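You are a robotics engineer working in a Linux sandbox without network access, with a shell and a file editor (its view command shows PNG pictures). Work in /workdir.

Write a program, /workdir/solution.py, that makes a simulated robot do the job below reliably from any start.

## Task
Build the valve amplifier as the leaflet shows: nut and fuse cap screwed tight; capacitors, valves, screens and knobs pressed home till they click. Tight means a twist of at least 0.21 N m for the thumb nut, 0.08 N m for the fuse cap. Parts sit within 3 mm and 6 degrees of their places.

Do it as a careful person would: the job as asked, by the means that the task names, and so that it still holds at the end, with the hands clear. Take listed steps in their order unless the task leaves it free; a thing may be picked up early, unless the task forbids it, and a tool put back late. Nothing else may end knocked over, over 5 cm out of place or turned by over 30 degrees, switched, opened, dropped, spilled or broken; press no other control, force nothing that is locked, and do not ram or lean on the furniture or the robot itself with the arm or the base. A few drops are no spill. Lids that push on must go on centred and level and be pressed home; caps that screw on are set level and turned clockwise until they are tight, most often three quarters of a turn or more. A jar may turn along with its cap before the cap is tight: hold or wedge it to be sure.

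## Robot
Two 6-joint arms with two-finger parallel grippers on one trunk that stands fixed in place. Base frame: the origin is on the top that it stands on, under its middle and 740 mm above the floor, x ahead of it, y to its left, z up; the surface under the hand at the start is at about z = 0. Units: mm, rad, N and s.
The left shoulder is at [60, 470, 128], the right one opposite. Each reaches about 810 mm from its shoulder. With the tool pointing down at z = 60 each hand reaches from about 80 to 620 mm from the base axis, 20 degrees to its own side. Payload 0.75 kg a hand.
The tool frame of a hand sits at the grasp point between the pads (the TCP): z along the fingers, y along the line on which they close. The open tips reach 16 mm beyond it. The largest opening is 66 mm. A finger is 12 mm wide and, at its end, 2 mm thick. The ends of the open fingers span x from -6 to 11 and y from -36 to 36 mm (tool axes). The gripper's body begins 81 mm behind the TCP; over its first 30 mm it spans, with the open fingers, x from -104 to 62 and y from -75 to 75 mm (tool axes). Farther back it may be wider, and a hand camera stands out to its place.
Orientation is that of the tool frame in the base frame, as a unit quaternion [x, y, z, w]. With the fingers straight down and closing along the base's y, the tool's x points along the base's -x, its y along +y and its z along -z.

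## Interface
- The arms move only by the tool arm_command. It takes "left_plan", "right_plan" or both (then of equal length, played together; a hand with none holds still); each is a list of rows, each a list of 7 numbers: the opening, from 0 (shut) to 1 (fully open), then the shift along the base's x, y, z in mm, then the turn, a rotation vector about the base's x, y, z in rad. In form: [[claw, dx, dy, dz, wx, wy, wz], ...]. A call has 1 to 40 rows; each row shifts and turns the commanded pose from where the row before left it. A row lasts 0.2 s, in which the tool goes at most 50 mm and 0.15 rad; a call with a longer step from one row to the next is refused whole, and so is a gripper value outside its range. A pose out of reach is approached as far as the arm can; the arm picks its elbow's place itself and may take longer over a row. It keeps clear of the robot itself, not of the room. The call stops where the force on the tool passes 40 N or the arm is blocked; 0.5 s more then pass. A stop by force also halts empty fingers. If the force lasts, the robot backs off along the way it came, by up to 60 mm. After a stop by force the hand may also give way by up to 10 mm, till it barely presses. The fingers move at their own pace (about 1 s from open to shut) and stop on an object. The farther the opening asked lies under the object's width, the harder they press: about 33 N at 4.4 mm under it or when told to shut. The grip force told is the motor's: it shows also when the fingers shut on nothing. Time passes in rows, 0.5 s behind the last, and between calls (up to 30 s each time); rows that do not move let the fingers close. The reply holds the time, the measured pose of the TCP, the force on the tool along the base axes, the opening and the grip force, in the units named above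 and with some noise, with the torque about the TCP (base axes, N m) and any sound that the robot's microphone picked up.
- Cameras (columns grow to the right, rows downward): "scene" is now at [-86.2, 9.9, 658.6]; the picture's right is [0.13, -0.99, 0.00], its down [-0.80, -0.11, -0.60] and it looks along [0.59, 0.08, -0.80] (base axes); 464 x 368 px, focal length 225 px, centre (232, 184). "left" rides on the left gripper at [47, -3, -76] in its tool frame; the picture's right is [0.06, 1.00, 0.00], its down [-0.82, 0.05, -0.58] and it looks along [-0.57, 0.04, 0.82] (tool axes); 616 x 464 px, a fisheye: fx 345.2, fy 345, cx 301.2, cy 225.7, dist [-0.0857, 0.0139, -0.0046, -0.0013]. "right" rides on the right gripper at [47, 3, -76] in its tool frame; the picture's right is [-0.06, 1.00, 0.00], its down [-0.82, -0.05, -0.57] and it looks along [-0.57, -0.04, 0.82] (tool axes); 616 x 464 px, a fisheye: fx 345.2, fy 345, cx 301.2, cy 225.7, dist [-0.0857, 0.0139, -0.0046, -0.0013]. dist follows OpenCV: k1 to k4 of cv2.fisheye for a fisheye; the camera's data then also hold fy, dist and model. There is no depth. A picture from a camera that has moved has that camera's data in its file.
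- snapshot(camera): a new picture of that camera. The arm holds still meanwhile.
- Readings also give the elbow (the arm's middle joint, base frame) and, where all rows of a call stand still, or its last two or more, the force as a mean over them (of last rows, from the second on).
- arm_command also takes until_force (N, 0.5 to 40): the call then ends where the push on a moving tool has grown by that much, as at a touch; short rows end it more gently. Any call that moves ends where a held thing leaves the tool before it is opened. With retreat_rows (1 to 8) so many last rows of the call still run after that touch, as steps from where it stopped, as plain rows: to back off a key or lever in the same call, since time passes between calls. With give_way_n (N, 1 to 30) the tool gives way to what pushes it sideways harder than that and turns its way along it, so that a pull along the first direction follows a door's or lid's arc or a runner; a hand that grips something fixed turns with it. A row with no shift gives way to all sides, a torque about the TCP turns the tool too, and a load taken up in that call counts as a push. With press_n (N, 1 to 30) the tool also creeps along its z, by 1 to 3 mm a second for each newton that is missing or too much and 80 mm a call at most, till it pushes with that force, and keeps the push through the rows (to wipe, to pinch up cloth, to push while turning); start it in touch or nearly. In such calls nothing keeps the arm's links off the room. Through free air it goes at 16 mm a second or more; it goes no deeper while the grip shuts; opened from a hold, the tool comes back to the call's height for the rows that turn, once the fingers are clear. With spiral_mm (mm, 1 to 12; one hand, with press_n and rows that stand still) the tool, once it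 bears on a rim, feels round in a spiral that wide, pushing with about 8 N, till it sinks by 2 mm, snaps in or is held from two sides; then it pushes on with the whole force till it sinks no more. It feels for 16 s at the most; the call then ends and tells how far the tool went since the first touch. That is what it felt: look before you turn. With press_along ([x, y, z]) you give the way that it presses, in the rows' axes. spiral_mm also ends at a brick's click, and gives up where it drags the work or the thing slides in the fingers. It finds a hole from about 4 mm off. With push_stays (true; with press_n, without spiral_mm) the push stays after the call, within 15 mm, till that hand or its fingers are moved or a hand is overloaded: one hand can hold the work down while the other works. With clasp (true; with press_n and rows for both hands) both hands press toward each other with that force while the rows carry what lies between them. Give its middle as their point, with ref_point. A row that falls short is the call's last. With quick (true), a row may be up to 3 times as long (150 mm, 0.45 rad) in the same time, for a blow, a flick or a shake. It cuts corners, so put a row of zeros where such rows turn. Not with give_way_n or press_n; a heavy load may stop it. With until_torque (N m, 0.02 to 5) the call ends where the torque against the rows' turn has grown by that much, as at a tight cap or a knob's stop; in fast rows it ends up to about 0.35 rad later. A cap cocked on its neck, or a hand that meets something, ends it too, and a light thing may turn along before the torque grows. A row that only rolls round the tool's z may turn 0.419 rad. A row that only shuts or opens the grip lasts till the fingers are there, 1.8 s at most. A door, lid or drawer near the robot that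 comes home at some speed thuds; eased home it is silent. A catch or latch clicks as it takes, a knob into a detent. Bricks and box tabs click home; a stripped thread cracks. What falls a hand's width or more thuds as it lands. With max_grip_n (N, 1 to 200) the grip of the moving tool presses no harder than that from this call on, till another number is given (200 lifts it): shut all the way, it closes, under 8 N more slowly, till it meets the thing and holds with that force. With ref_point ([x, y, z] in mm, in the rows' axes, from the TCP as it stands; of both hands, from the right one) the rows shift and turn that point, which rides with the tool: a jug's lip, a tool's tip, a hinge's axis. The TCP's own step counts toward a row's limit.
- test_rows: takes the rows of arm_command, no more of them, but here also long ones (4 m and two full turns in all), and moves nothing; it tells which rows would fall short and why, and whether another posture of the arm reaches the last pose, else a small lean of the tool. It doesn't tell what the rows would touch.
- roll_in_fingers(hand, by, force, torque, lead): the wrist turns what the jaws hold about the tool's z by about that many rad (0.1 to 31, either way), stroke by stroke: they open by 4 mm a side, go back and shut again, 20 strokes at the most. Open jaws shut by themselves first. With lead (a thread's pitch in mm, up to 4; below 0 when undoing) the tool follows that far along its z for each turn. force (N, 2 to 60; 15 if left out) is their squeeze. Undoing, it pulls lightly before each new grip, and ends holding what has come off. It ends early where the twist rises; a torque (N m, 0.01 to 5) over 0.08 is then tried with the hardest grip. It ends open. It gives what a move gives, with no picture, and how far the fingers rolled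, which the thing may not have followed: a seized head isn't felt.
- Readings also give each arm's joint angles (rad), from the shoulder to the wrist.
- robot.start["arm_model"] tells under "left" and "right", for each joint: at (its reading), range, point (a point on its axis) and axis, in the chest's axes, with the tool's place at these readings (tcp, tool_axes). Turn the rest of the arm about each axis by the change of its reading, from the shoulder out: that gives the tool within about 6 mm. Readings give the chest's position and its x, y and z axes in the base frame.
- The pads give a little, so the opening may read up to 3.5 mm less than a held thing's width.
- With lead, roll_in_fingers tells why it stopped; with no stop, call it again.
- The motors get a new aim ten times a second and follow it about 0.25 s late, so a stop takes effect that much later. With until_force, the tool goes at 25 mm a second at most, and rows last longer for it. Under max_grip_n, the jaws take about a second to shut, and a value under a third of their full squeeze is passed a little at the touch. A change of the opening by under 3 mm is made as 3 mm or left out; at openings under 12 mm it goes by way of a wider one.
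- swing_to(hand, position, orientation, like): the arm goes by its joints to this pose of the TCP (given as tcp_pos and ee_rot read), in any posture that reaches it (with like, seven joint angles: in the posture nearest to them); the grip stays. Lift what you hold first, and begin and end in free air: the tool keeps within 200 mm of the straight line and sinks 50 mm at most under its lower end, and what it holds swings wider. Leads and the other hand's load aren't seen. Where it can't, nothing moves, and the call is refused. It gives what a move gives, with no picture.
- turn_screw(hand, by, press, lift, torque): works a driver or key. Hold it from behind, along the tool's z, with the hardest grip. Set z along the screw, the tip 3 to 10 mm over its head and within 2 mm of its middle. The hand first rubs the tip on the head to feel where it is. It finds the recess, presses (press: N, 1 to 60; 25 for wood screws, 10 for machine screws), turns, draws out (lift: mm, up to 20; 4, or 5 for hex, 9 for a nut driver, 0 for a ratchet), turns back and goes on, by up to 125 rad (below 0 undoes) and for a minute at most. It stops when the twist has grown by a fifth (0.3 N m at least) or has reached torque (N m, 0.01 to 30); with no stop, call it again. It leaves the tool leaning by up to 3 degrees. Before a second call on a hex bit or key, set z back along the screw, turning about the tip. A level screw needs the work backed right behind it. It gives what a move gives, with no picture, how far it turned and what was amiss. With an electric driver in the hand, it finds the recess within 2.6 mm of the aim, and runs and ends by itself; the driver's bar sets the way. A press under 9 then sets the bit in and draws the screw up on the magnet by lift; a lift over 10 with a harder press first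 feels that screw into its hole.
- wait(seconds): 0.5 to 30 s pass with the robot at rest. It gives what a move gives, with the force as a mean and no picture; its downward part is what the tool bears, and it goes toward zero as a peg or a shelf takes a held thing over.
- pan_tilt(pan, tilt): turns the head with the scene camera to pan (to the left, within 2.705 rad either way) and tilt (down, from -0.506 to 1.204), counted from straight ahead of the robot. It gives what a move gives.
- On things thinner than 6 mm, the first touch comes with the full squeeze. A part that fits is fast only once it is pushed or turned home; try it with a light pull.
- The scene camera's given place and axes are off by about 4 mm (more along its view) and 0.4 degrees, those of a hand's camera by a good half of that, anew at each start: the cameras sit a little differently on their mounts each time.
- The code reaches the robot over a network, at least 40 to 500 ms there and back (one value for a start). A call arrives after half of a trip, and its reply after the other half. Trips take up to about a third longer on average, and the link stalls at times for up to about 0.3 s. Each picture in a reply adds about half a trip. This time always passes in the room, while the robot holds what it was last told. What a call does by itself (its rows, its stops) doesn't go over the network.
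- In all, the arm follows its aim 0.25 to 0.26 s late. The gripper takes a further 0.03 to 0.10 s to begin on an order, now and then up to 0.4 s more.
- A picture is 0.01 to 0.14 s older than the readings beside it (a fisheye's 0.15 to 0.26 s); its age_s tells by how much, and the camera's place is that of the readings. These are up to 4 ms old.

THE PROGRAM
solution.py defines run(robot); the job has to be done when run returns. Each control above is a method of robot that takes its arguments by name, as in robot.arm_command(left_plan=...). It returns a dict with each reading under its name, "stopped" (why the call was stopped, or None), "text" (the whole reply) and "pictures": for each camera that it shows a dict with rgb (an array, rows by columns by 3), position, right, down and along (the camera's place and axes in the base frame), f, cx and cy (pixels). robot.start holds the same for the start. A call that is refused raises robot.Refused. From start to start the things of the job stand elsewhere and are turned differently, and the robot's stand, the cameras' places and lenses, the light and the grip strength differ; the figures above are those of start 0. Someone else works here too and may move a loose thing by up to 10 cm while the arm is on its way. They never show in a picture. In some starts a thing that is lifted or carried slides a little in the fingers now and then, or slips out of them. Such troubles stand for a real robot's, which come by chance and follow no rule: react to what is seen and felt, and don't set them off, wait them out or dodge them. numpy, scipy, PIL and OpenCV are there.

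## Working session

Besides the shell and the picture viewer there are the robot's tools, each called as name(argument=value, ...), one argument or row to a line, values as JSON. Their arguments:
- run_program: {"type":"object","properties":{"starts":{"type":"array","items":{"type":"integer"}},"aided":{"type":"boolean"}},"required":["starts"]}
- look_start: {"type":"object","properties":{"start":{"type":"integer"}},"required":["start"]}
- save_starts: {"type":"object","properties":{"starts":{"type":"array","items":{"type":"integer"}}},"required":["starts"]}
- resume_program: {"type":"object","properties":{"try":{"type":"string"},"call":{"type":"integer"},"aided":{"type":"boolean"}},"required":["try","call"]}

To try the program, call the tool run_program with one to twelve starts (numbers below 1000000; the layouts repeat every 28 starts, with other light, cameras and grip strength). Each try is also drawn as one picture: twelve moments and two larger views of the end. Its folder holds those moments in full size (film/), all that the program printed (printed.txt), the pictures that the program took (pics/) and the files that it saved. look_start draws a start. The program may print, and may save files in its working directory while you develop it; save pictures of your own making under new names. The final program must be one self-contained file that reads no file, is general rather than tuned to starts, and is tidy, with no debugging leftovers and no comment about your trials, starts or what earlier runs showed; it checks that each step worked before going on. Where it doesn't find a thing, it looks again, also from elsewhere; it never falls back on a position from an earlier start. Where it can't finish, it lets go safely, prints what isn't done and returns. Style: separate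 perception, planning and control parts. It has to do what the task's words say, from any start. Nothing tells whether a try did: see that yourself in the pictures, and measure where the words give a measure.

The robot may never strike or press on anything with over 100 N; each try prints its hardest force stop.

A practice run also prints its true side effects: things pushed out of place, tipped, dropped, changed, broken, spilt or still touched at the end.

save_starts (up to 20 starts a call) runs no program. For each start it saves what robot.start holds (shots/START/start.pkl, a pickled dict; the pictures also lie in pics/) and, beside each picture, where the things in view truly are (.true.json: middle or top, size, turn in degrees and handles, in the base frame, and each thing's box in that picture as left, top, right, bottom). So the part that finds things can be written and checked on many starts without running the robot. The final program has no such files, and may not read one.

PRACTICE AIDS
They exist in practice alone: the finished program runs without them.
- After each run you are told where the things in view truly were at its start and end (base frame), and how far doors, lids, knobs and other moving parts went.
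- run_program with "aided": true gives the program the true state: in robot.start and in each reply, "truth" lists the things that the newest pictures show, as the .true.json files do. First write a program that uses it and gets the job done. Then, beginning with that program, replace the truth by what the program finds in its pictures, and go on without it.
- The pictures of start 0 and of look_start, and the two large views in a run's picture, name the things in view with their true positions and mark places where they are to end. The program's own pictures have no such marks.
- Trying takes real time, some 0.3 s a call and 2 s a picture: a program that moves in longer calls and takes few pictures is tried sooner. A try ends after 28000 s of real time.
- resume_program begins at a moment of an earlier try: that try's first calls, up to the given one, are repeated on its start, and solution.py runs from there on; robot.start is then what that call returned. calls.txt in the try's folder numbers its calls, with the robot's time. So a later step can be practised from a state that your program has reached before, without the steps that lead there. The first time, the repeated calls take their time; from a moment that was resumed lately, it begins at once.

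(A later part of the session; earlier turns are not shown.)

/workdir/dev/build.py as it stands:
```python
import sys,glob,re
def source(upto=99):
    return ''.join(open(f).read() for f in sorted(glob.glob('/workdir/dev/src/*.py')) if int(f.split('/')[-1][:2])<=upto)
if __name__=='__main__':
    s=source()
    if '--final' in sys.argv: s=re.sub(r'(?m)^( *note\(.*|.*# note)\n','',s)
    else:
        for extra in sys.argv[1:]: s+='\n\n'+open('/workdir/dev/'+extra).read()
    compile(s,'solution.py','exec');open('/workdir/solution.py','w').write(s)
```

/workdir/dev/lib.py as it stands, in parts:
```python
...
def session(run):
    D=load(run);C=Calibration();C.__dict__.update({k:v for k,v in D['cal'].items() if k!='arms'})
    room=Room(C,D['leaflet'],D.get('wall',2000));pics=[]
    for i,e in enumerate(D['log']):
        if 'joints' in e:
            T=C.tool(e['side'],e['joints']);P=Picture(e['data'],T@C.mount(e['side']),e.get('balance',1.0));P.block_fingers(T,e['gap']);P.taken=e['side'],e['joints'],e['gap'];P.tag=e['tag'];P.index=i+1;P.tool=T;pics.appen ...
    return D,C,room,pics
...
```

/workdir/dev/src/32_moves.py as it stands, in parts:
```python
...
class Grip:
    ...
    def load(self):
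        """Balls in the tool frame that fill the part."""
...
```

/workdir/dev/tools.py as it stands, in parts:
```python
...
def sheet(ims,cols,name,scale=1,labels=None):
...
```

```bash
cd /workdir/dev; cp -r src src_036; cat src/06_parts.py src/27_edges.py
```

```text
(PLAIN, WARM, WOOD, BLUE, GREEN, GREENISH, RED, REDDISH, ORANGE, YELLOW, BRASS, BAND, GREY, DARK, SHADE, LIT, SMOKY,
 SILVER, MIRROR, METAL, GLASS) = range(21)
STANDING, LYING, UPSIDE_DOWN = "standing", "lying", "upside down"


@dataclass(frozen=True)
class Kind:
    """A kind of part: a body of revolution that is built of cylinders (from, to, radius, look), foot first.

    Its sharp edges are the outlines of its walls (from, to, radius), its rims (height, radius) and a valve's dome.
    """

    name: str
    height: float
    radius: float
    key: int
    usually: str
    pieces: tuple
    walls: tuple = ()
    rims: tuple = ()
    upright: tuple = ()

    def guise(self, standing):
        """The look that it is first spotted by, and its pieces; a standing valve shows mainly its silvered dome."""
        return (SILVER, self.upright) if standing and self.upright else (self.key, self.pieces)


def valve(name, height, radius, colour, base, plate):
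    dome, shoulder = height - 0.5 * radius, 14 + 0.7 * radius
    tint = {GREEN: GREENISH, RED: REDDISH, SMOKY: SHADE}[colour]
    return Kind(name, height, radius, colour, LYING,
                ((0, 16, base, colour), (2, 5, base + 0.05, BAND if colour == SMOKY else PLAIN),
                 (16, height - 9, plate, SMOKY), (height - 9, height - 3, plate, PLAIN),
                 (18, height - 2, radius, GLASS)),
                ((0, 16, base), (shoulder, height - radius, radius), (height - 9.5, height - 6, 0.8 * radius)),
                ((-0.5, 0.97 * base), (shoulder, radius), (height - 9, 0.85 * radius)),
                ((0, 5, base, PLAIN), (5, 16, base, tint), (16, dome - 4, radius, PLAIN),
                 (dome - 1, dome + 1, 0.83 * radius, SILVER)))


def knob(name, colour):
    return Kind(name, 19.5, 11.6, colour, STANDING,
                ((0, 14.5, 11.6, SHADE), (14.5, 19.5, 11.5, colour), (19, 19.6, 2.5, LIT)),
                ((0, 19.5, 11.5),), ((1.5, 11.4), (13.9, 11.5), (19.7, 10.4)))


TRANSFORMER = Kind("ring transformer", 30, 29, ORANGE, STANDING,
                   ((0, 30, 28.4, ORANGE), (10, 20, 29, PLAIN), (-0.1, 30.1, 3.1, SHADE)),
                   ((4, 26, 28.4), (0, 30, 20)), ((29.5, 3.4), (11.2, 29), (19.5, 28.5), (28.5, 27.5)))
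DISC = Kind("clamp disc", 11, 24, GREY, STANDING, ((0, 3, 24, METAL), (3, 11, 10.8, METAL), (-0.1, 11.1, 3.1, SHADE)),
            ((0, 3, 24), (3, 11, 10.6)), ((2.5, 23.9), (11, 10.6), (10.6, 3.4)))
NUT = Kind("thumb nut", 14, 14, YELLOW, STANDING, ((0, 14, 13.8, BRASS), (-0.1, 14.1, 2.8, SHADE)),
           ((0, 14, 13.8),), ((3.8, 13.5), (14.7, 13.3), (14.7, 3.2)))
FUSE = Kind("fuse", 32, 3.2, GREY, STANDING, ((0, 32, 3.15, METAL), (6, 26, 3.2, GREY)),
            ((7, 32, 3.1),), ((7, 3.0), (26, 3.15), (32.5, 3.15)))
FUSE_CAP = Kind("fuse cap", 27, 11, SMOKY, STANDING, ((0, 27, 11, DARK), (26, 27.1, 7.3, GREY)),
                ((0, 27, 11),), ((1.5, 11), (27, 10.3), (27, 7.1)))
CAPACITOR = Kind("capacitor", 46, 15, BLUE, LYING, ((0, 45.6, 15, BLUE), (45, 46, 12, METAL)),
                 ((0, 46, 15),), ((0.5, 15), (46, 14), (46.3, 11.7)))
SCREEN = Kind("valve screen", 52, 14.5, GREY, LYING,
              ((0, 52, 14.5, METAL), (-0.1, 1, 12.5, DARK), (51, 52.1, 4.5, DARK)),
              ((0, 52, 14.5),), ((1, 14.5), (0, 12.5), (52, 14.5), (52, 5.4)))
GREEN_VALVE = valve("green valve", 46, 10, GREEN, 9.0, 6.0)
RED_VALVE = valve("red valve", 62, 13, RED, 11.4, 7.5)
BLACK_VALVE = valve("black valve", 80, 15.5, SMOKY, 13.4, 9.5)
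RED_KNOB, BLUE_KNOB, YELLOW_KNOB = knob("red knob", RED), knob("blue knob", BLUE), knob("yellow knob", YELLOW)
FUSE_STAND = Kind("fuse stand", 36, 15, GREY, STANDING,
                  ((0, 14.9, 15, PLAIN), (14, 15, 14, MIRROR), (15, 35.5, 3.2, PLAIN), (35.5, 36, 3.15, GREY)),
                  ((0, 15, 15), (15, 36, 3.15)), ((0, 15), (15, 15), (30, 3.15), (36, 3.15)))
STAND_TOP, FUSE_IN_STAND = 15.0, 4.0
EMPTY_STAND = Kind("empty fuse stand", STAND_TOP, 15, PLAIN, STANDING, ())
TUBES, EITHER_WAY_UP = (CAPACITOR, SCREEN), (TRANSFORMER, NUT, FUSE)
KIT = {TRANSFORMER: 1, DISC: 1, NUT: 1, FUSE_STAND: 1, FUSE_CAP: 1, CAPACITOR: 2, GREEN_VALVE: 3, SCREEN: 3,
       RED_VALVE: 1, BLACK_VALVE: 2, RED_KNOB: 1, BLUE_KNOB: 1, YELLOW_KNOB: 1}


SLIDE, PRESS, SCREW = "slide", "press", "screw"
LEAD_IN, PITCH = 4.5, 1.0


@dataclass(frozen=True)
class Seat:
    """A step of the leaflet: a part's place on the chassis, and the heights of its foot on the way there.

    Above `clear` it is free to move sideways, at `entry` it meets the narrow fit, and at `home` it is to stay.
    It is surely in once it is `sunk` mm below the entry. What is screwed on is tight at `torque`, and is tried with
    each of the `trials` (N m).
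    """

    name: str
    kind: Kind
    at: tuple
    clear: float
    entry: float
    home: float
    way: str
    sunk: float = 4.2
    torque: float = 0.0
    trials: tuple = ()

    def frame(self, chassis, height):
        return shifted(chassis, chassis[:3, :3] @ [*self.at[:2], height])


STEPS = (
    Seat("transformer", TRANSFORMER, BOLT, BOLT_TOP, BOLT_TOP, DECK, SLIDE, 5.5),
    Seat("clamp disc", DISC, BOLT, BOLT_TOP, BOLT_TOP, DECK + 30, SLIDE, 5.5),
    Seat("thumb nut", NUT, BOLT, BOLT_TOP, BOLT_TOP, DECK + 41, SCREW, 2.8, 0.21, (0.15, 0.22, 0.27, 0.33)),
    Seat("fuse", FUSE, FUSE_HOLDER, HOLDER_TOP, HOLDER_TOP, DECK, SLIDE, 5.5),
    Seat("fuse cap", FUSE_CAP, FUSE_HOLDER, DECK + 32, HOLDER_TOP, DECK + 10, SCREW, 1.1, 0.08, (0.1, 0.16)),
    *(Seat(name, CAPACITOR, CLIP_RINGS[name], RIM_TOP, RIM_TOP, DECK, PRESS) for name in ("C1", "C2")),
    *(Seat(name, GREEN_VALVE, VALVE_RINGS[name], RIM_TOP, RIM_TOP, DECK, PRESS) for name in ("V2", "V3", "V4")),
    *(Seat("screen " + name, SCREEN, VALVE_RINGS[name], DECK + 46, RIM_TOP, DECK, PRESS)
      for name in ("V2", "V3", "V4")),
    Seat("V1", RED_VALVE, VALVE_RINGS["V1"], RIM_TOP, RIM_TOP, DECK, PRESS),
    *(Seat(name, BLACK_VALVE, VALVE_RINGS[name], RIM_TOP, RIM_TOP, DECK, PRESS) for name in ("V5", "V6")),
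    *(Seat(name, kind, DIALS[name], SHAFT_TOP, SHAFT_TOP, DECK + 1, PRESS)
      for name, kind in (("GAIN", RED_KNOB), ("TONE", BLUE_KNOB), ("LEVEL", YELLOW_KNOB))))


@dataclass(eq=False)
class Part:
    """A part's pose, with how well it fits the pictures, how much of it they show and how sure its way round is.

    One that stands loose in a seat knows that seat.
    """

    kind: Kind
    foot: np.ndarray
    axis: np.ndarray
    fit: float = 0.0
    view: float = 0.0
    way_round: float = 0.0
    seat: Seat = None

    @classmethod
    def at(cls, kind, frame):
        return cls(kind, frame[:3, 3], frame[:3, 2])

    @property
    def middle(self):
        return self.foot + self.axis * self.kind.height / 2

    @property
    def state(self):
        return STANDING if self.axis[2] > 0.7 else UPSIDE_DOWN if self.axis[2] < -0.7 else LYING

    @property
    def heading(self):
        return math.atan2(self.axis[1], self.axis[0])

    @property
    def level(self):
        """The height of what it rests on."""
        return self.middle[2] - (self.kind.radius if self.state == LYING else self.kind.height / 2)

    @property
    def top(self):
        return 2 * self.middle[2] - self.level

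    @property
    def core(self):
        """Points along its axis that lie a radius or more from its ends."""
        reach = max(self.kind.height / 2 - self.kind.radius, 0)
        return self.middle + np.linspace(-1, 1, 5)[:, None] * self.axis * reach

    @property
    def frame(self):
        """A frame at its foot with z along its axis; if it lies, x points straight down."""
        first, second = square_to(self.axis)
        return pose(np.column_stack([second, -first, self.axis]), self.foot)

    def reversed(self):
        head = self.foot + self.axis * self.kind.height
        return Part(self.kind, head, -self.axis, self.fit, self.view, -self.way_round)

    def cylinders(self):
        """Rows of middle, axis, radius and half height."""
        kind = self.kind
        pieces = kind.pieces if kind in (DISC, FUSE_STAND) else [(0, kind.height, kind.radius, PLAIN)]
        return [(*(self.foot + self.axis * (low + high) / 2), *self.axis, radius, (high - low) / 2)
                for low, high, radius, _ in pieces]


# =====================================================================================================
# Perception: a part's exact pose, from its edges in a close picture
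# =====================================================================================================

@lru_cache(maxsize=2)
def edge_field(picture, blur):
    """At each pixel, the doubled angle of the edge there as a vector that is the longer the sharper the edge is."""
    image = cv2.GaussianBlur(np.log(picture.rgb + np.float32(12)), (0, 0), blur)
    dx, dy = (cv2.Sobel(image, -1, *order, scale=blur / 8) for order in ((1, 0), (0, 1)))
    doubled = np.dstack([(dy * dy - dx * dx).sum(-1), -2 * (dx * dy).sum(-1)])
    return doubled / (np.linalg.norm(doubled, axis=-1, keepdims=True) + 0.001) ** 0.75


def outline(kind, eye):
    """Points on the edges that an eye sees of a part, and the edges' directions, all in the part's frame."""
    points, along = [], []
    for height, radius in kind.rims:
        angles = np.linspace(0, 2 * math.pi, 16 + int(2 * radius), endpoint=False)
        ring = np.c_[np.cos(angles), np.sin(angles), 0 * angles]
        points.append(radius * ring + UP * height)
        along.append(np.cross(UP, ring))
    for low, high, radius in kind.walls:
        heights = np.arange(low + 1, high, 2.5)[:, None]
        for side in (-1, 1) * int(np.hypot(*eye[:2]) > 1.5 * radius):
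            angle = math.atan2(eye[1], eye[0]) + side * math.acos(radius / np.hypot(*eye[:2]))
            points.append(radius * heading(angle) + UP * heights)
            along.append(UP + 0 * heights)
    if kind.upright:
        centre = UP * (kind.height - kind.radius)
        sight, share = unit(eye - centre), kind.radius / np.linalg.norm(eye - centre)
        ring = np.array([heading(angle) for angle in np.arange(48) * math.pi / 24]) @ [*square_to(sight), sight]
        dome = kind.radius * (share * sight + math.sqrt(1 - share ** 2) * ring)
        points.append(centre + dome[dome[:, 2] > 0])
        along.append(np.cross(sight, ring)[dome[:, 2] > 0])
    points, along = np.concatenate(points), np.concatenate(along)
    rays = points + unit(eye - points) * np.arange(1, 60, 1.0)[:, None, None]
    radii, heights = np.hypot(rays[..., 0], rays[..., 1]), rays[..., 2]
    hidden = np.any([(radii < radius - 0.3) & (low + 0.2 < heights) & (heights < high - 0.2)
                     for low, high, radius in kind.walls], (0, 1))
    return points[~hidden], along[~hidden]


def fit_edges(picture, kind, frame, motions, pivot, bound=np.inf):
    """A part's frame, moved till its edges lie on those of the picture.

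    The rows of motions are the usual shifts and turns about the pivot; much larger ones need clear evidence, and none
    is more than `bound` times as large.
    """
    def moved(guesses):
        steps = guesses @ motions
        turns = Rotation.from_rotvec(steps[:, 3:]).as_matrix()
        return turns @ frame[:3, :3], pivot + steps[:, :3] + turns @ (frame[:3, 3] - pivot)

    reach = np.abs(motions[:, :3]).sum(1) + np.abs(motions[:, 3:]).sum(1) * kind.height / 2
    pixel = np.linalg.norm(pivot - picture.eye) / picture.focal[0]
    best, random = np.zeros(len(motions)), np.random.default_rng(0)
    wide, narrow = np.linspace(0, 5, 2000)[:, None], np.ones((200, 1)) * np.minimum(2 * pixel / reach, 1)
    for blur, spread in ((2.0, wide), (1.0, narrow)):
        here = pose(*(value[0] for value in moved(best[None])))
        points, along = outline(kind, carry(inverse(here), picture.eye))
        pixels = picture.project(carry(here, points))
        x, y = unit(picture.project(carry(here, points + 0.1 * along)) - pixels).T
        doubled, edges = np.c_[x * x - y * y, 2 * x * y], edge_field(picture, blur)

        def score(guesses):
            rots, feet = moved(guesses)
            seen = sample(edges, picture.project(points @ np.swapaxes(rots, 1, 2) + feet[:, None]))
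            prior = 0.035 * np.log1p((guesses ** 2).sum(1) / 3) + np.maximum(np.abs(guesses).max(1) - bound, 0)
            return (seen * doubled).sum(-1).mean(1) - prior

        guesses = best + random.normal(size=(len(spread), len(best))) * spread
        best, _ = climb(score, guesses, np.minimum(blur * pixel / reach, 1.5), 4, 150)
    return pose(*(value[0] for value in moved(best[None])))


def fit_held(picture, tool, kind, held):
    """Where a part truly sits in the fingers, which may have let it slide or swing a little.

    Glass shows faint edges, which tell little of how deep it sits. The thin fuse has too few to be followed far, and
    they hardly tell its tilt where the camera looks along it.
    """
    across, along, swing, bound = (0.5, 0.3, 0.008, np.inf) if kind.upright else (0.7, 1.2, 0.008, np.inf)
    if kind is FUSE:
        across, along, swing, bound = 0.5, 0.6, 0.025 if held[0, 2] < 0.26 else 0.004, 3
    motions = np.diag([across, 0.2, along, 0, swing, 0])[[0, 1, 2, 4]] @ np.kron(np.eye(2), tool[:3, :3].T)
    frame = fit_edges(picture, kind, tool @ held, motions, carry(tool, PAD), bound)
    note('in hand', step_between(held, inverse(tool) @ frame) * [1, 1, 1, 57.3, 57.3, 57.3])
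    return inverse(tool) @ frame


def holder_is_empty(picture, mouth):
    """Whether the fuse holder's mouth, at this frame, shows black inside its rim."""
    ring = np.array([heading(angle) for angle in np.arange(12) * math.pi / 6])
    inside, rim = (np.percentile(sample(picture.smooth[..., 1], picture.project(carry(mouth, radius * ring))), rank)
                   for radius, rank in ((1.8, 70), (5.5, 40)))
    note('mouth', float(inside / rim))
    return inside < 0.6 * rim
```

```bash
cd /workdir/dev; export OMP_NUM_THREADS=1; python3 t121.py 036 2>&1 | grep -v "^    036" | cut -c1-170; for s in 434 397 414 392 398 403 418 419; do echo "== $s"; grep -E "EXERCISE|lift [1-9]|TIGHT|TROUBLE" /workdir/runs/036_start$s/notes.txt | sed -E 's/ [0-9]+s\]/]/' | cut -c1-48 | tr '\n' ';'; echo; done
```

```text
thumb nut 60 rounds [60]
  held [-15.6  -1.7  14.2] [-5.1 -0.5 14.4] [-0.5 -0.2 15.4] [ 0.2 -0.1 16.8] [ 0.7  0.1 18.4] [ 1.9  0.2 24.4] [ 7.2  0.3 30.3]
  settle [-1.1 -1.1 -2.4] [-1.  -1.  -2.2] [-0.5 -0.6 -1.6] [-0.1  0.  -0.1] [0.5 0.8 1.4] [1.  1.1 2.2] [1.2 1.1 2.3]
  centre [-0.5 -1.1 -0.3] [-0.4 -1.  -0.3] [-0.3 -0.9 -0.2] [-0.1 -0.7 -0.1] [-0.  -0.5 -0. ] [ 0.2 -0.3  0.1] [ 0.2 -0.1  0.1]
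  from hand [ -2.8  -2.  -29.1] [ -2.   -1.8 -22.5] [-1.1 -1.  -1.7] [-0.2  0.2  0.1] [1.1 0.8 1.2] [1.9 4.9 3.8] [2.  6.5 5.7]
  gap [0.] [4.7] [26.2] [26.6] [26.9] [27.] [27.1]
fuse cap 32 rounds [31  1]
  held [-6.5 -0.5 19.5] [-6.  -0.4 19.6] [-0.6 -0.3 21.4] [ 0.1 -0.2 22.3] [ 0.8 -0.1 24.1] [ 2.7  0.3 29.2] [ 4.7  0.3 32.6]
  settle [-0.9 -1.2 -2.5] [-0.8 -1.1 -2.3] [-0.5 -0.7 -1.9] [-0.1 -0.1 -0.4] [0.5 0.5 0.7] [0.8 0.7 1.7] [0.8 0.8 1.7]
  centre [-0.5 -0.6  0.1] [-0.5 -0.5  0.1] [-0.4 -0.4  0.2] [-0.2 -0.2  0.4] [-0.1  0.   0.7] [0.2 0.5 1.3] [0.2 0.7 2. ]
  from hand [ -6.9  -7.9 -38.2] [ -4.3  -5.  -26.5] [-1.6 -1.  -2.6] [-0.2  0.1 -0.2] [0.8 1.2 1.7] [2.5 2.6 2.4] [3.5 3.  2.5]
  gap [20.5] [20.6] [21.4] [21.6] [21.8] [21.9] [21.9]
== 434
[77] TROUBLE the part has slipped out of the fin;[208] TIGHT 38.26;[307] TIGHT 18.87;
== 397
[58] TROUBLE the part has slipped out of the fin;[192] EXERCISE astray -6.36 6.68;[211] TIGHT 37.85;[311] EXERCISE astray 5.54 5.61;[316] lift 39;[329] TIGHT 19.25;
== 414
[201] TIGHT 38.37;[316] TIGHT 18.77;
== 392
[113] TROUBLE the thumb nut is not in the finger;[125] TROUBLE the thumb nut is not where it was;[212] TIGHT 38.22;[315] TIGHT 18.89;
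== 398
[185] EXERCISE astray 4.31 11.05;[187] lift 26;[202] TIGHT 37.94;[332] EXERCISE astray 5.17 5.31;[349] TIGHT 18.44;
== 403
[133] EXERCISE astray 4.67 8.89;[189] TIGHT 38.00;[308] EXERCISE astray -6.06 5.54;[314] TIGHT 19.36;
== 418
[77] TROUBLE the part has slipped out of the fin;[111] TROUBLE the part has slipped out of the fi;[168] EXERCISE astray 7.76 6.74;[170] lift 26;[220] TIGHT 37.30;[322] EXERCISE astray 4.54 7.58;[337] TIGHT 19.87;
== 419
[194] TIGHT 38.07;[288] TIGHT 20.34;
```

```bash
cd /workdir/runs; python3 - <<'EOF'
import glob,re
for b in ('026','027','036'):
    out=[]
    for f in sorted(glob.glob('%s_start*/calls.txt'%b)):
        s=''.join('s' if 'snapshot' in l else 'a' for l in open(f))
        out.append('%s:%s'%(f[9:12],[m.start() for m in re.finditer(r'(sa{1,2}){2,}s',s) if m.start()>50]))
    print(b,*out)
EOF
cd /workdir/dev; sed -n 1,200p src/20_pictures.py
```

```text
026 392:[132, 252, 449] 396:[243, 260] 397:[71, 253, 536] 398:[238, 982] 401:[64, 254] 402:[235, 550] 403:[239] 404:[65, 236, 777] 407:[240, 681] 414:[237] 418:[249] 419:[240, 830, 897]
027 421:[122] 422:[] 423:[] 427:[86, 385, 814] 428:[] 433:[77, 336] 434:[97] 436:[908] 437:[] 438:[384] 441:[] 444:[]
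036 392:[117, 238] 396:[103] 397:[62, 240] 398:[228] 403:[227] 414:[228] 418:[115, 263] 419:[112, 226] 421:[90, 106] 434:[81, 233]


# =====================================================================================================
# Perception: pictures
# =====================================================================================================

FINGER_EDGES = np.array([[[9.0, 3.4, 13.5], [16.0, 17.6, -21.0]],       # front; y counts from the gripping face
                         [[7.0, -0.1, 15.7], [0.5, -0.1, 15.8]],        # tip
                         [[-2.5, 0.2, 12.3], [-22.0, 5.35, -45.0]]])    # back
FINGER_OUTLINE = np.array([[8.6, -0.1, 15.7], [-1.3, -0.1, 15.8], [-12.8, 2.9, -18.0], [-24.3, 5.9, -51.7],
                           [-30.0, 3.0, -80.0], [10.0, 45.0, -80.0], [30.0, 36.0, -51.0], [29.5, 20.0, -49.5],
                           [16.0, 17.6, -21.0], [8.6, 2.5, 15.7]])


class Picture:
    """A camera's picture, with the camera's pose in the base frame as well as it is known."""

    def __init__(self, data, balance=1.0):
        self.rgb, self.balance = np.ascontiguousarray(data["rgb"], np.uint8), np.float32(balance)
        u, _, v = np.linalg.svd(np.column_stack([data["right"], data["down"], data["along"]]))
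        self.place = pose(u @ v, data["position"])
        self.taken = None
        self.focal = np.array([data["f"], data.get("fy", data["f"])], float)
        self.centre = np.array([data["cx"], data["cy"]], float)
        self.lens = np.array(data["dist"], float) if data.get("model") == "fisheye" else None
        self.blocked = np.zeros(self.rgb.shape[:2], np.uint8)
        if self.lens is not None:
            self.blocked[:] = 1
            cv2.circle(self.blocked, tuple(self.centre.astype(int)), int(0.885 * self.focal[0]), 0, -1)

    @property
    def eye(self):
        return self.place[:3, 3]

    @property
    @lru_cache(maxsize=1)
    def smooth(self):
        return cv2.GaussianBlur(self.rgb.astype(np.float32) * self.balance, (0, 0), 0.8) + 8

    @cached_property
    def margin(self):
        """The blocked pixels, with those near them and near the border."""
        return cv2.dilate(self.blocked, np.ones((41, 41)), borderType=cv2.BORDER_CONSTANT, borderValue=1)

    def bent(self, angle):
        a, k = angle * angle, self.lens
        return angle * (1 + a * (k[0] + a * (k[1] + a * (k[2] + a * k[3]))))

    def pixels(self, local):
        """Where points given in the camera's axes show."""
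        if self.lens is None:
            return local[..., :2] / np.maximum(local[..., 2:], 1e-3) * self.focal + self.centre
        off = np.hypot(local[..., 0], local[..., 1]) + 1e-9
        angle = np.arctan2(off, local[..., 2])
        radius = self.bent(np.minimum(angle, 1.2)) + np.maximum(angle - 1.2, 0)
        return local[..., :2] * (radius / off)[..., None] * self.focal + self.centre

    def project(self, points, place=None):
        place = self.place if place is None else place
        return self.pixels((points - place[:3, 3]) @ place[:3, :3])

    def rays(self, pixels):
        flat = (np.asarray(pixels, float) - self.centre) / self.focal
        if self.lens is None:
            return unit(np.concatenate([flat, np.ones_like(flat[..., :1])], -1)) @ self.place[:3, :3].T
        radius = np.linalg.norm(flat, axis=-1, keepdims=True) + 1e-12
        angles = np.linspace(0, 1.25, 500)
        angle = np.interp(radius, self.bent(angles), angles)
        return np.concatenate([flat * np.sin(angle) / radius, np.cos(angle)], -1) @ self.place[:3, :3].T

    def on_level(self, pixels, height):
        """The points at that height which the pixels show."""
        rays = self.rays(pixels)
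        return self.eye + rays * (height - self.eye[2]) / np.minimum(rays[..., 2:], -0.02)

    def sees(self, points, blocked=None):
        return sample(self.blocked if blocked is None else blocked, self.project(points), 1) == 0

    def block_fingers(self, tool, gap):
        for side in (-1, 1):
            ring = (FINGER_OUTLINE + [0, gap / 2, 0]) * [1, side, 1]
            dense = np.concatenate([np.linspace(a, b, 6) for a, b in zip(ring, np.roll(ring, -1, 0))])
            outline = np.round(self.project(carry(tool, dense))).astype(np.int32)
            cv2.fillPoly(self.blocked, [outline], 1)
            cv2.polylines(self.blocked, [outline], True, 1, 5)

    def behind(self, cylinders):
        """The blocked pixels, with those that these cylinders cover."""
        blocked = self.blocked.copy()
        angles = np.arange(12)[:, None] * math.pi / 6
        for *middle, ax, ay, az, radius, half in cylinders:
            axis = np.array([ax, ay, az])
            first, second = square_to(axis)
            ring = middle + (radius + 1.5) * (np.cos(angles) * first + np.sin(angles) * second)
            corners = self.project(np.r_[ring + axis * half, ring - axis * half])
            cv2.fillConvexPoly(blocked, cv2.convexHull(np.round(corners).astype(np.int32)), 1)
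        return blocked


def sample(image, pixels, outside=0):
    """The image's values at pixel positions of any shape."""
    flat = np.asarray(pixels, np.float32).reshape(-1, 2)
    count = len(flat)
    rows = np.zeros((count // 1024 + 1, 1024, 2), np.float32)
    rows.reshape(-1, 2)[:count] = flat
    kind = cv2.INTER_NEAREST if image.dtype == np.uint8 else cv2.INTER_LINEAR
    values = cv2.remap(image, rows, None, kind, borderValue=(outside,) * 4)
    return values.reshape((-1,) + image.shape[2:])[:count].reshape(pixels.shape[:-1] + image.shape[2:])


def blueness(picture):
    return np.log(picture.smooth[..., 2] / picture.smooth[..., 0])


def white_balance(picture, points):
    """Colour gains that bring the wood, which shows at most of these points, to its usual tone."""
    points = points[picture.sees(points)]
    tint = np.percentile(sample(blueness(picture), picture.project(points)), 35) + 0.67 if len(points) > 10 else 0.0
    return np.exp(tint * np.array([0.55, 0, -0.55]))


class Scan:
    """Short lines across the edges that a model predicts, on which the real edges are looked for."""

    STEP = 0.25

    def __init__(self, pixels, along, towards, reach, blocked):
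        across = unit(np.stack([-along[:, 1], along[:, 0]], 1))
        self.across = across * np.where((across * towards).sum(1) < 0, -1, 1)[:, None]
        self.pixels = pixels
        self.offsets = np.arange(-reach, reach + 0.01, self.STEP)
        self.free = sample(blocked, self.line(0), 1) == 0

    def line(self, shift):
        return self.pixels[:, None] + (self.offsets + shift)[None, :, None] * self.across[:, None]

    def rise(self, image, width=0.75):
        return sample(image, self.line(width)) - sample(image, self.line(-width))

    def ridge(self, image):
        return sample(image, self.line(0)) - (sample(image, self.line(-2)) + sample(image, self.line(2))) / 2

    def peaks(self, response, least):
        """The best place on each line, and whether it is a clear peak in free view."""
        best = np.where(self.free, response, -np.inf).argmax(1)
        rows, inner = np.arange(len(best)), np.clip(best, 1, len(self.offsets) - 2)
        good = (best == inner) & (response[rows, best] > least)
        good &= self.free[rows, inner - 1] & self.free[rows, inner + 1]
        return self.pixels + self.offsets[best][:, None] * self.across, good


def robust_fit(misses, start, spread, tolerance, rounds=4):
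    """Minimises misses(x), in pixels and with outliers, near x = 0; returns x and the data's information."""
    x = np.array(start, float)
    for _ in range(rounds):
        miss = misses(x)
        slopes = np.array([(misses(x + d) - miss) / d.sum() for d in np.diag(np.minimum(spread, 1) * 1e-3)])
        weighted = slopes / (1 + (miss / tolerance) ** 2) / tolerance ** 2
        information = weighted @ slopes.T
        x -= np.linalg.solve(information + np.diag(spread ** -2.0), weighted @ miss + x / spread ** 2)
    return x, information


def camera_seat(pictures, mount):
    """Where a hand's camera truly sits, from the outline of the open fingers in several of its pictures."""
    image, picture = sum(p.smooth.max(-1) / np.median(p.smooth.max(-1)) for p in pictures) / len(pictures), pictures[0]
    points, along, outward = [], [], []
    for side in (-1, 1):
        for (a, b), out in zip(FINGER_EDGES, ([1, 0, 0], [0, -1, 0], [0, -1, 0])):
            count = 8 if np.linalg.norm(b - a) < 10 else 16
            points += list((np.linspace(a, b, count) + [0, MAX_GAP / 2, 0]) * [1, side, 1])
            along += [unit(b - a) * [1, side, 1]] * count
            outward += [np.array(out) * [1, side, 1]] * count
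    points, along, outward = np.array(points), np.array(along), np.array(outward)
    shift, spread = np.zeros(6), np.array([2.0] * 3 + [0.002] * 3)
    for reach in (26, 14, 7, 4, 2):
        place = nudged(mount, shift)
        pixels = picture.project(points, place)
        scan = Scan(pixels, picture.project(points + 0.1 * along, place) - pixels,
                    picture.project(points + 0.1 * outward, place) - pixels, reach, np.zeros_like(picture.blocked))
        found, good = scan.peaks(scan.rise(image), 0.03)

        def misses(x):
            return ((picture.project(points, nudged(mount, x)) - found) * scan.across).sum(1)[good]

        shift, _ = robust_fit(misses, shift, spread, max(0.5, reach / 4))
    return nudged(mount, shift) if good.mean() > 0.5 else mount


def climb(score, guesses, spread, rounds=4, count=480):
    """Random search: keeps the best guesses and scatters new ones ever closer around them."""
    random = np.random.default_rng(0)
    for _ in range(rounds):
        best = guesses[np.argsort(-score(guesses))[:3 + count // 50]]
        guesses = np.r_[best, np.resize(best, (count, len(spread))) + random.normal(size=(count, len(spread))) * spread]
        spread = spread * 0.45
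    scores = score(guesses)
    return guesses[scores.argmax()], scores.max()
```

```bash
cd /workdir/dev; cat > t128.py <<'EOF'
from lib import *
ims=[]
for run in ('036_start421','036_start396','036_start397'):
    D,C,room,pics=session(run)
    for P in (pics[0],pics[2]): ims.append(np.clip(P.smooth,0,255).astype(np.uint8)[::1,::1])
sheet([cv2.resize(i,(462,348),interpolation=cv2.INTER_AREA) for i in ims],3,'deck')
D=load('036_start421');import pprint
s=json.load(open('/workdir/shots/1/pics/000_scene.true.json'))['things'];pprint.pprint([t for t in s if t['name'] in('clamp disc','blue capacitor')][:2],width=200,compact=True)
EOF
OMP_NUM_THREADS=1 python3 t128.py
```

```text
[{'box': [189, 178, 201, 188], 'centre': [413.0, 263.0, 6.0], 'foot_top_z': [0.0, 11.0], 'name': 'clamp disc', 'size': [48.0, 48.0, 11.0], 'tilt': 0, 'yaw': 0.0},
 {'box': [282, 199, 293, 213], 'centre': [366.0, -101.0, 15.0], 'foot_top_z': [0.0, 30.0], 'name': 'blue capacitor', 'size': [30.0, 30.0, 46.0], 'tilt': 90, 'yaw': -103.0}]
```

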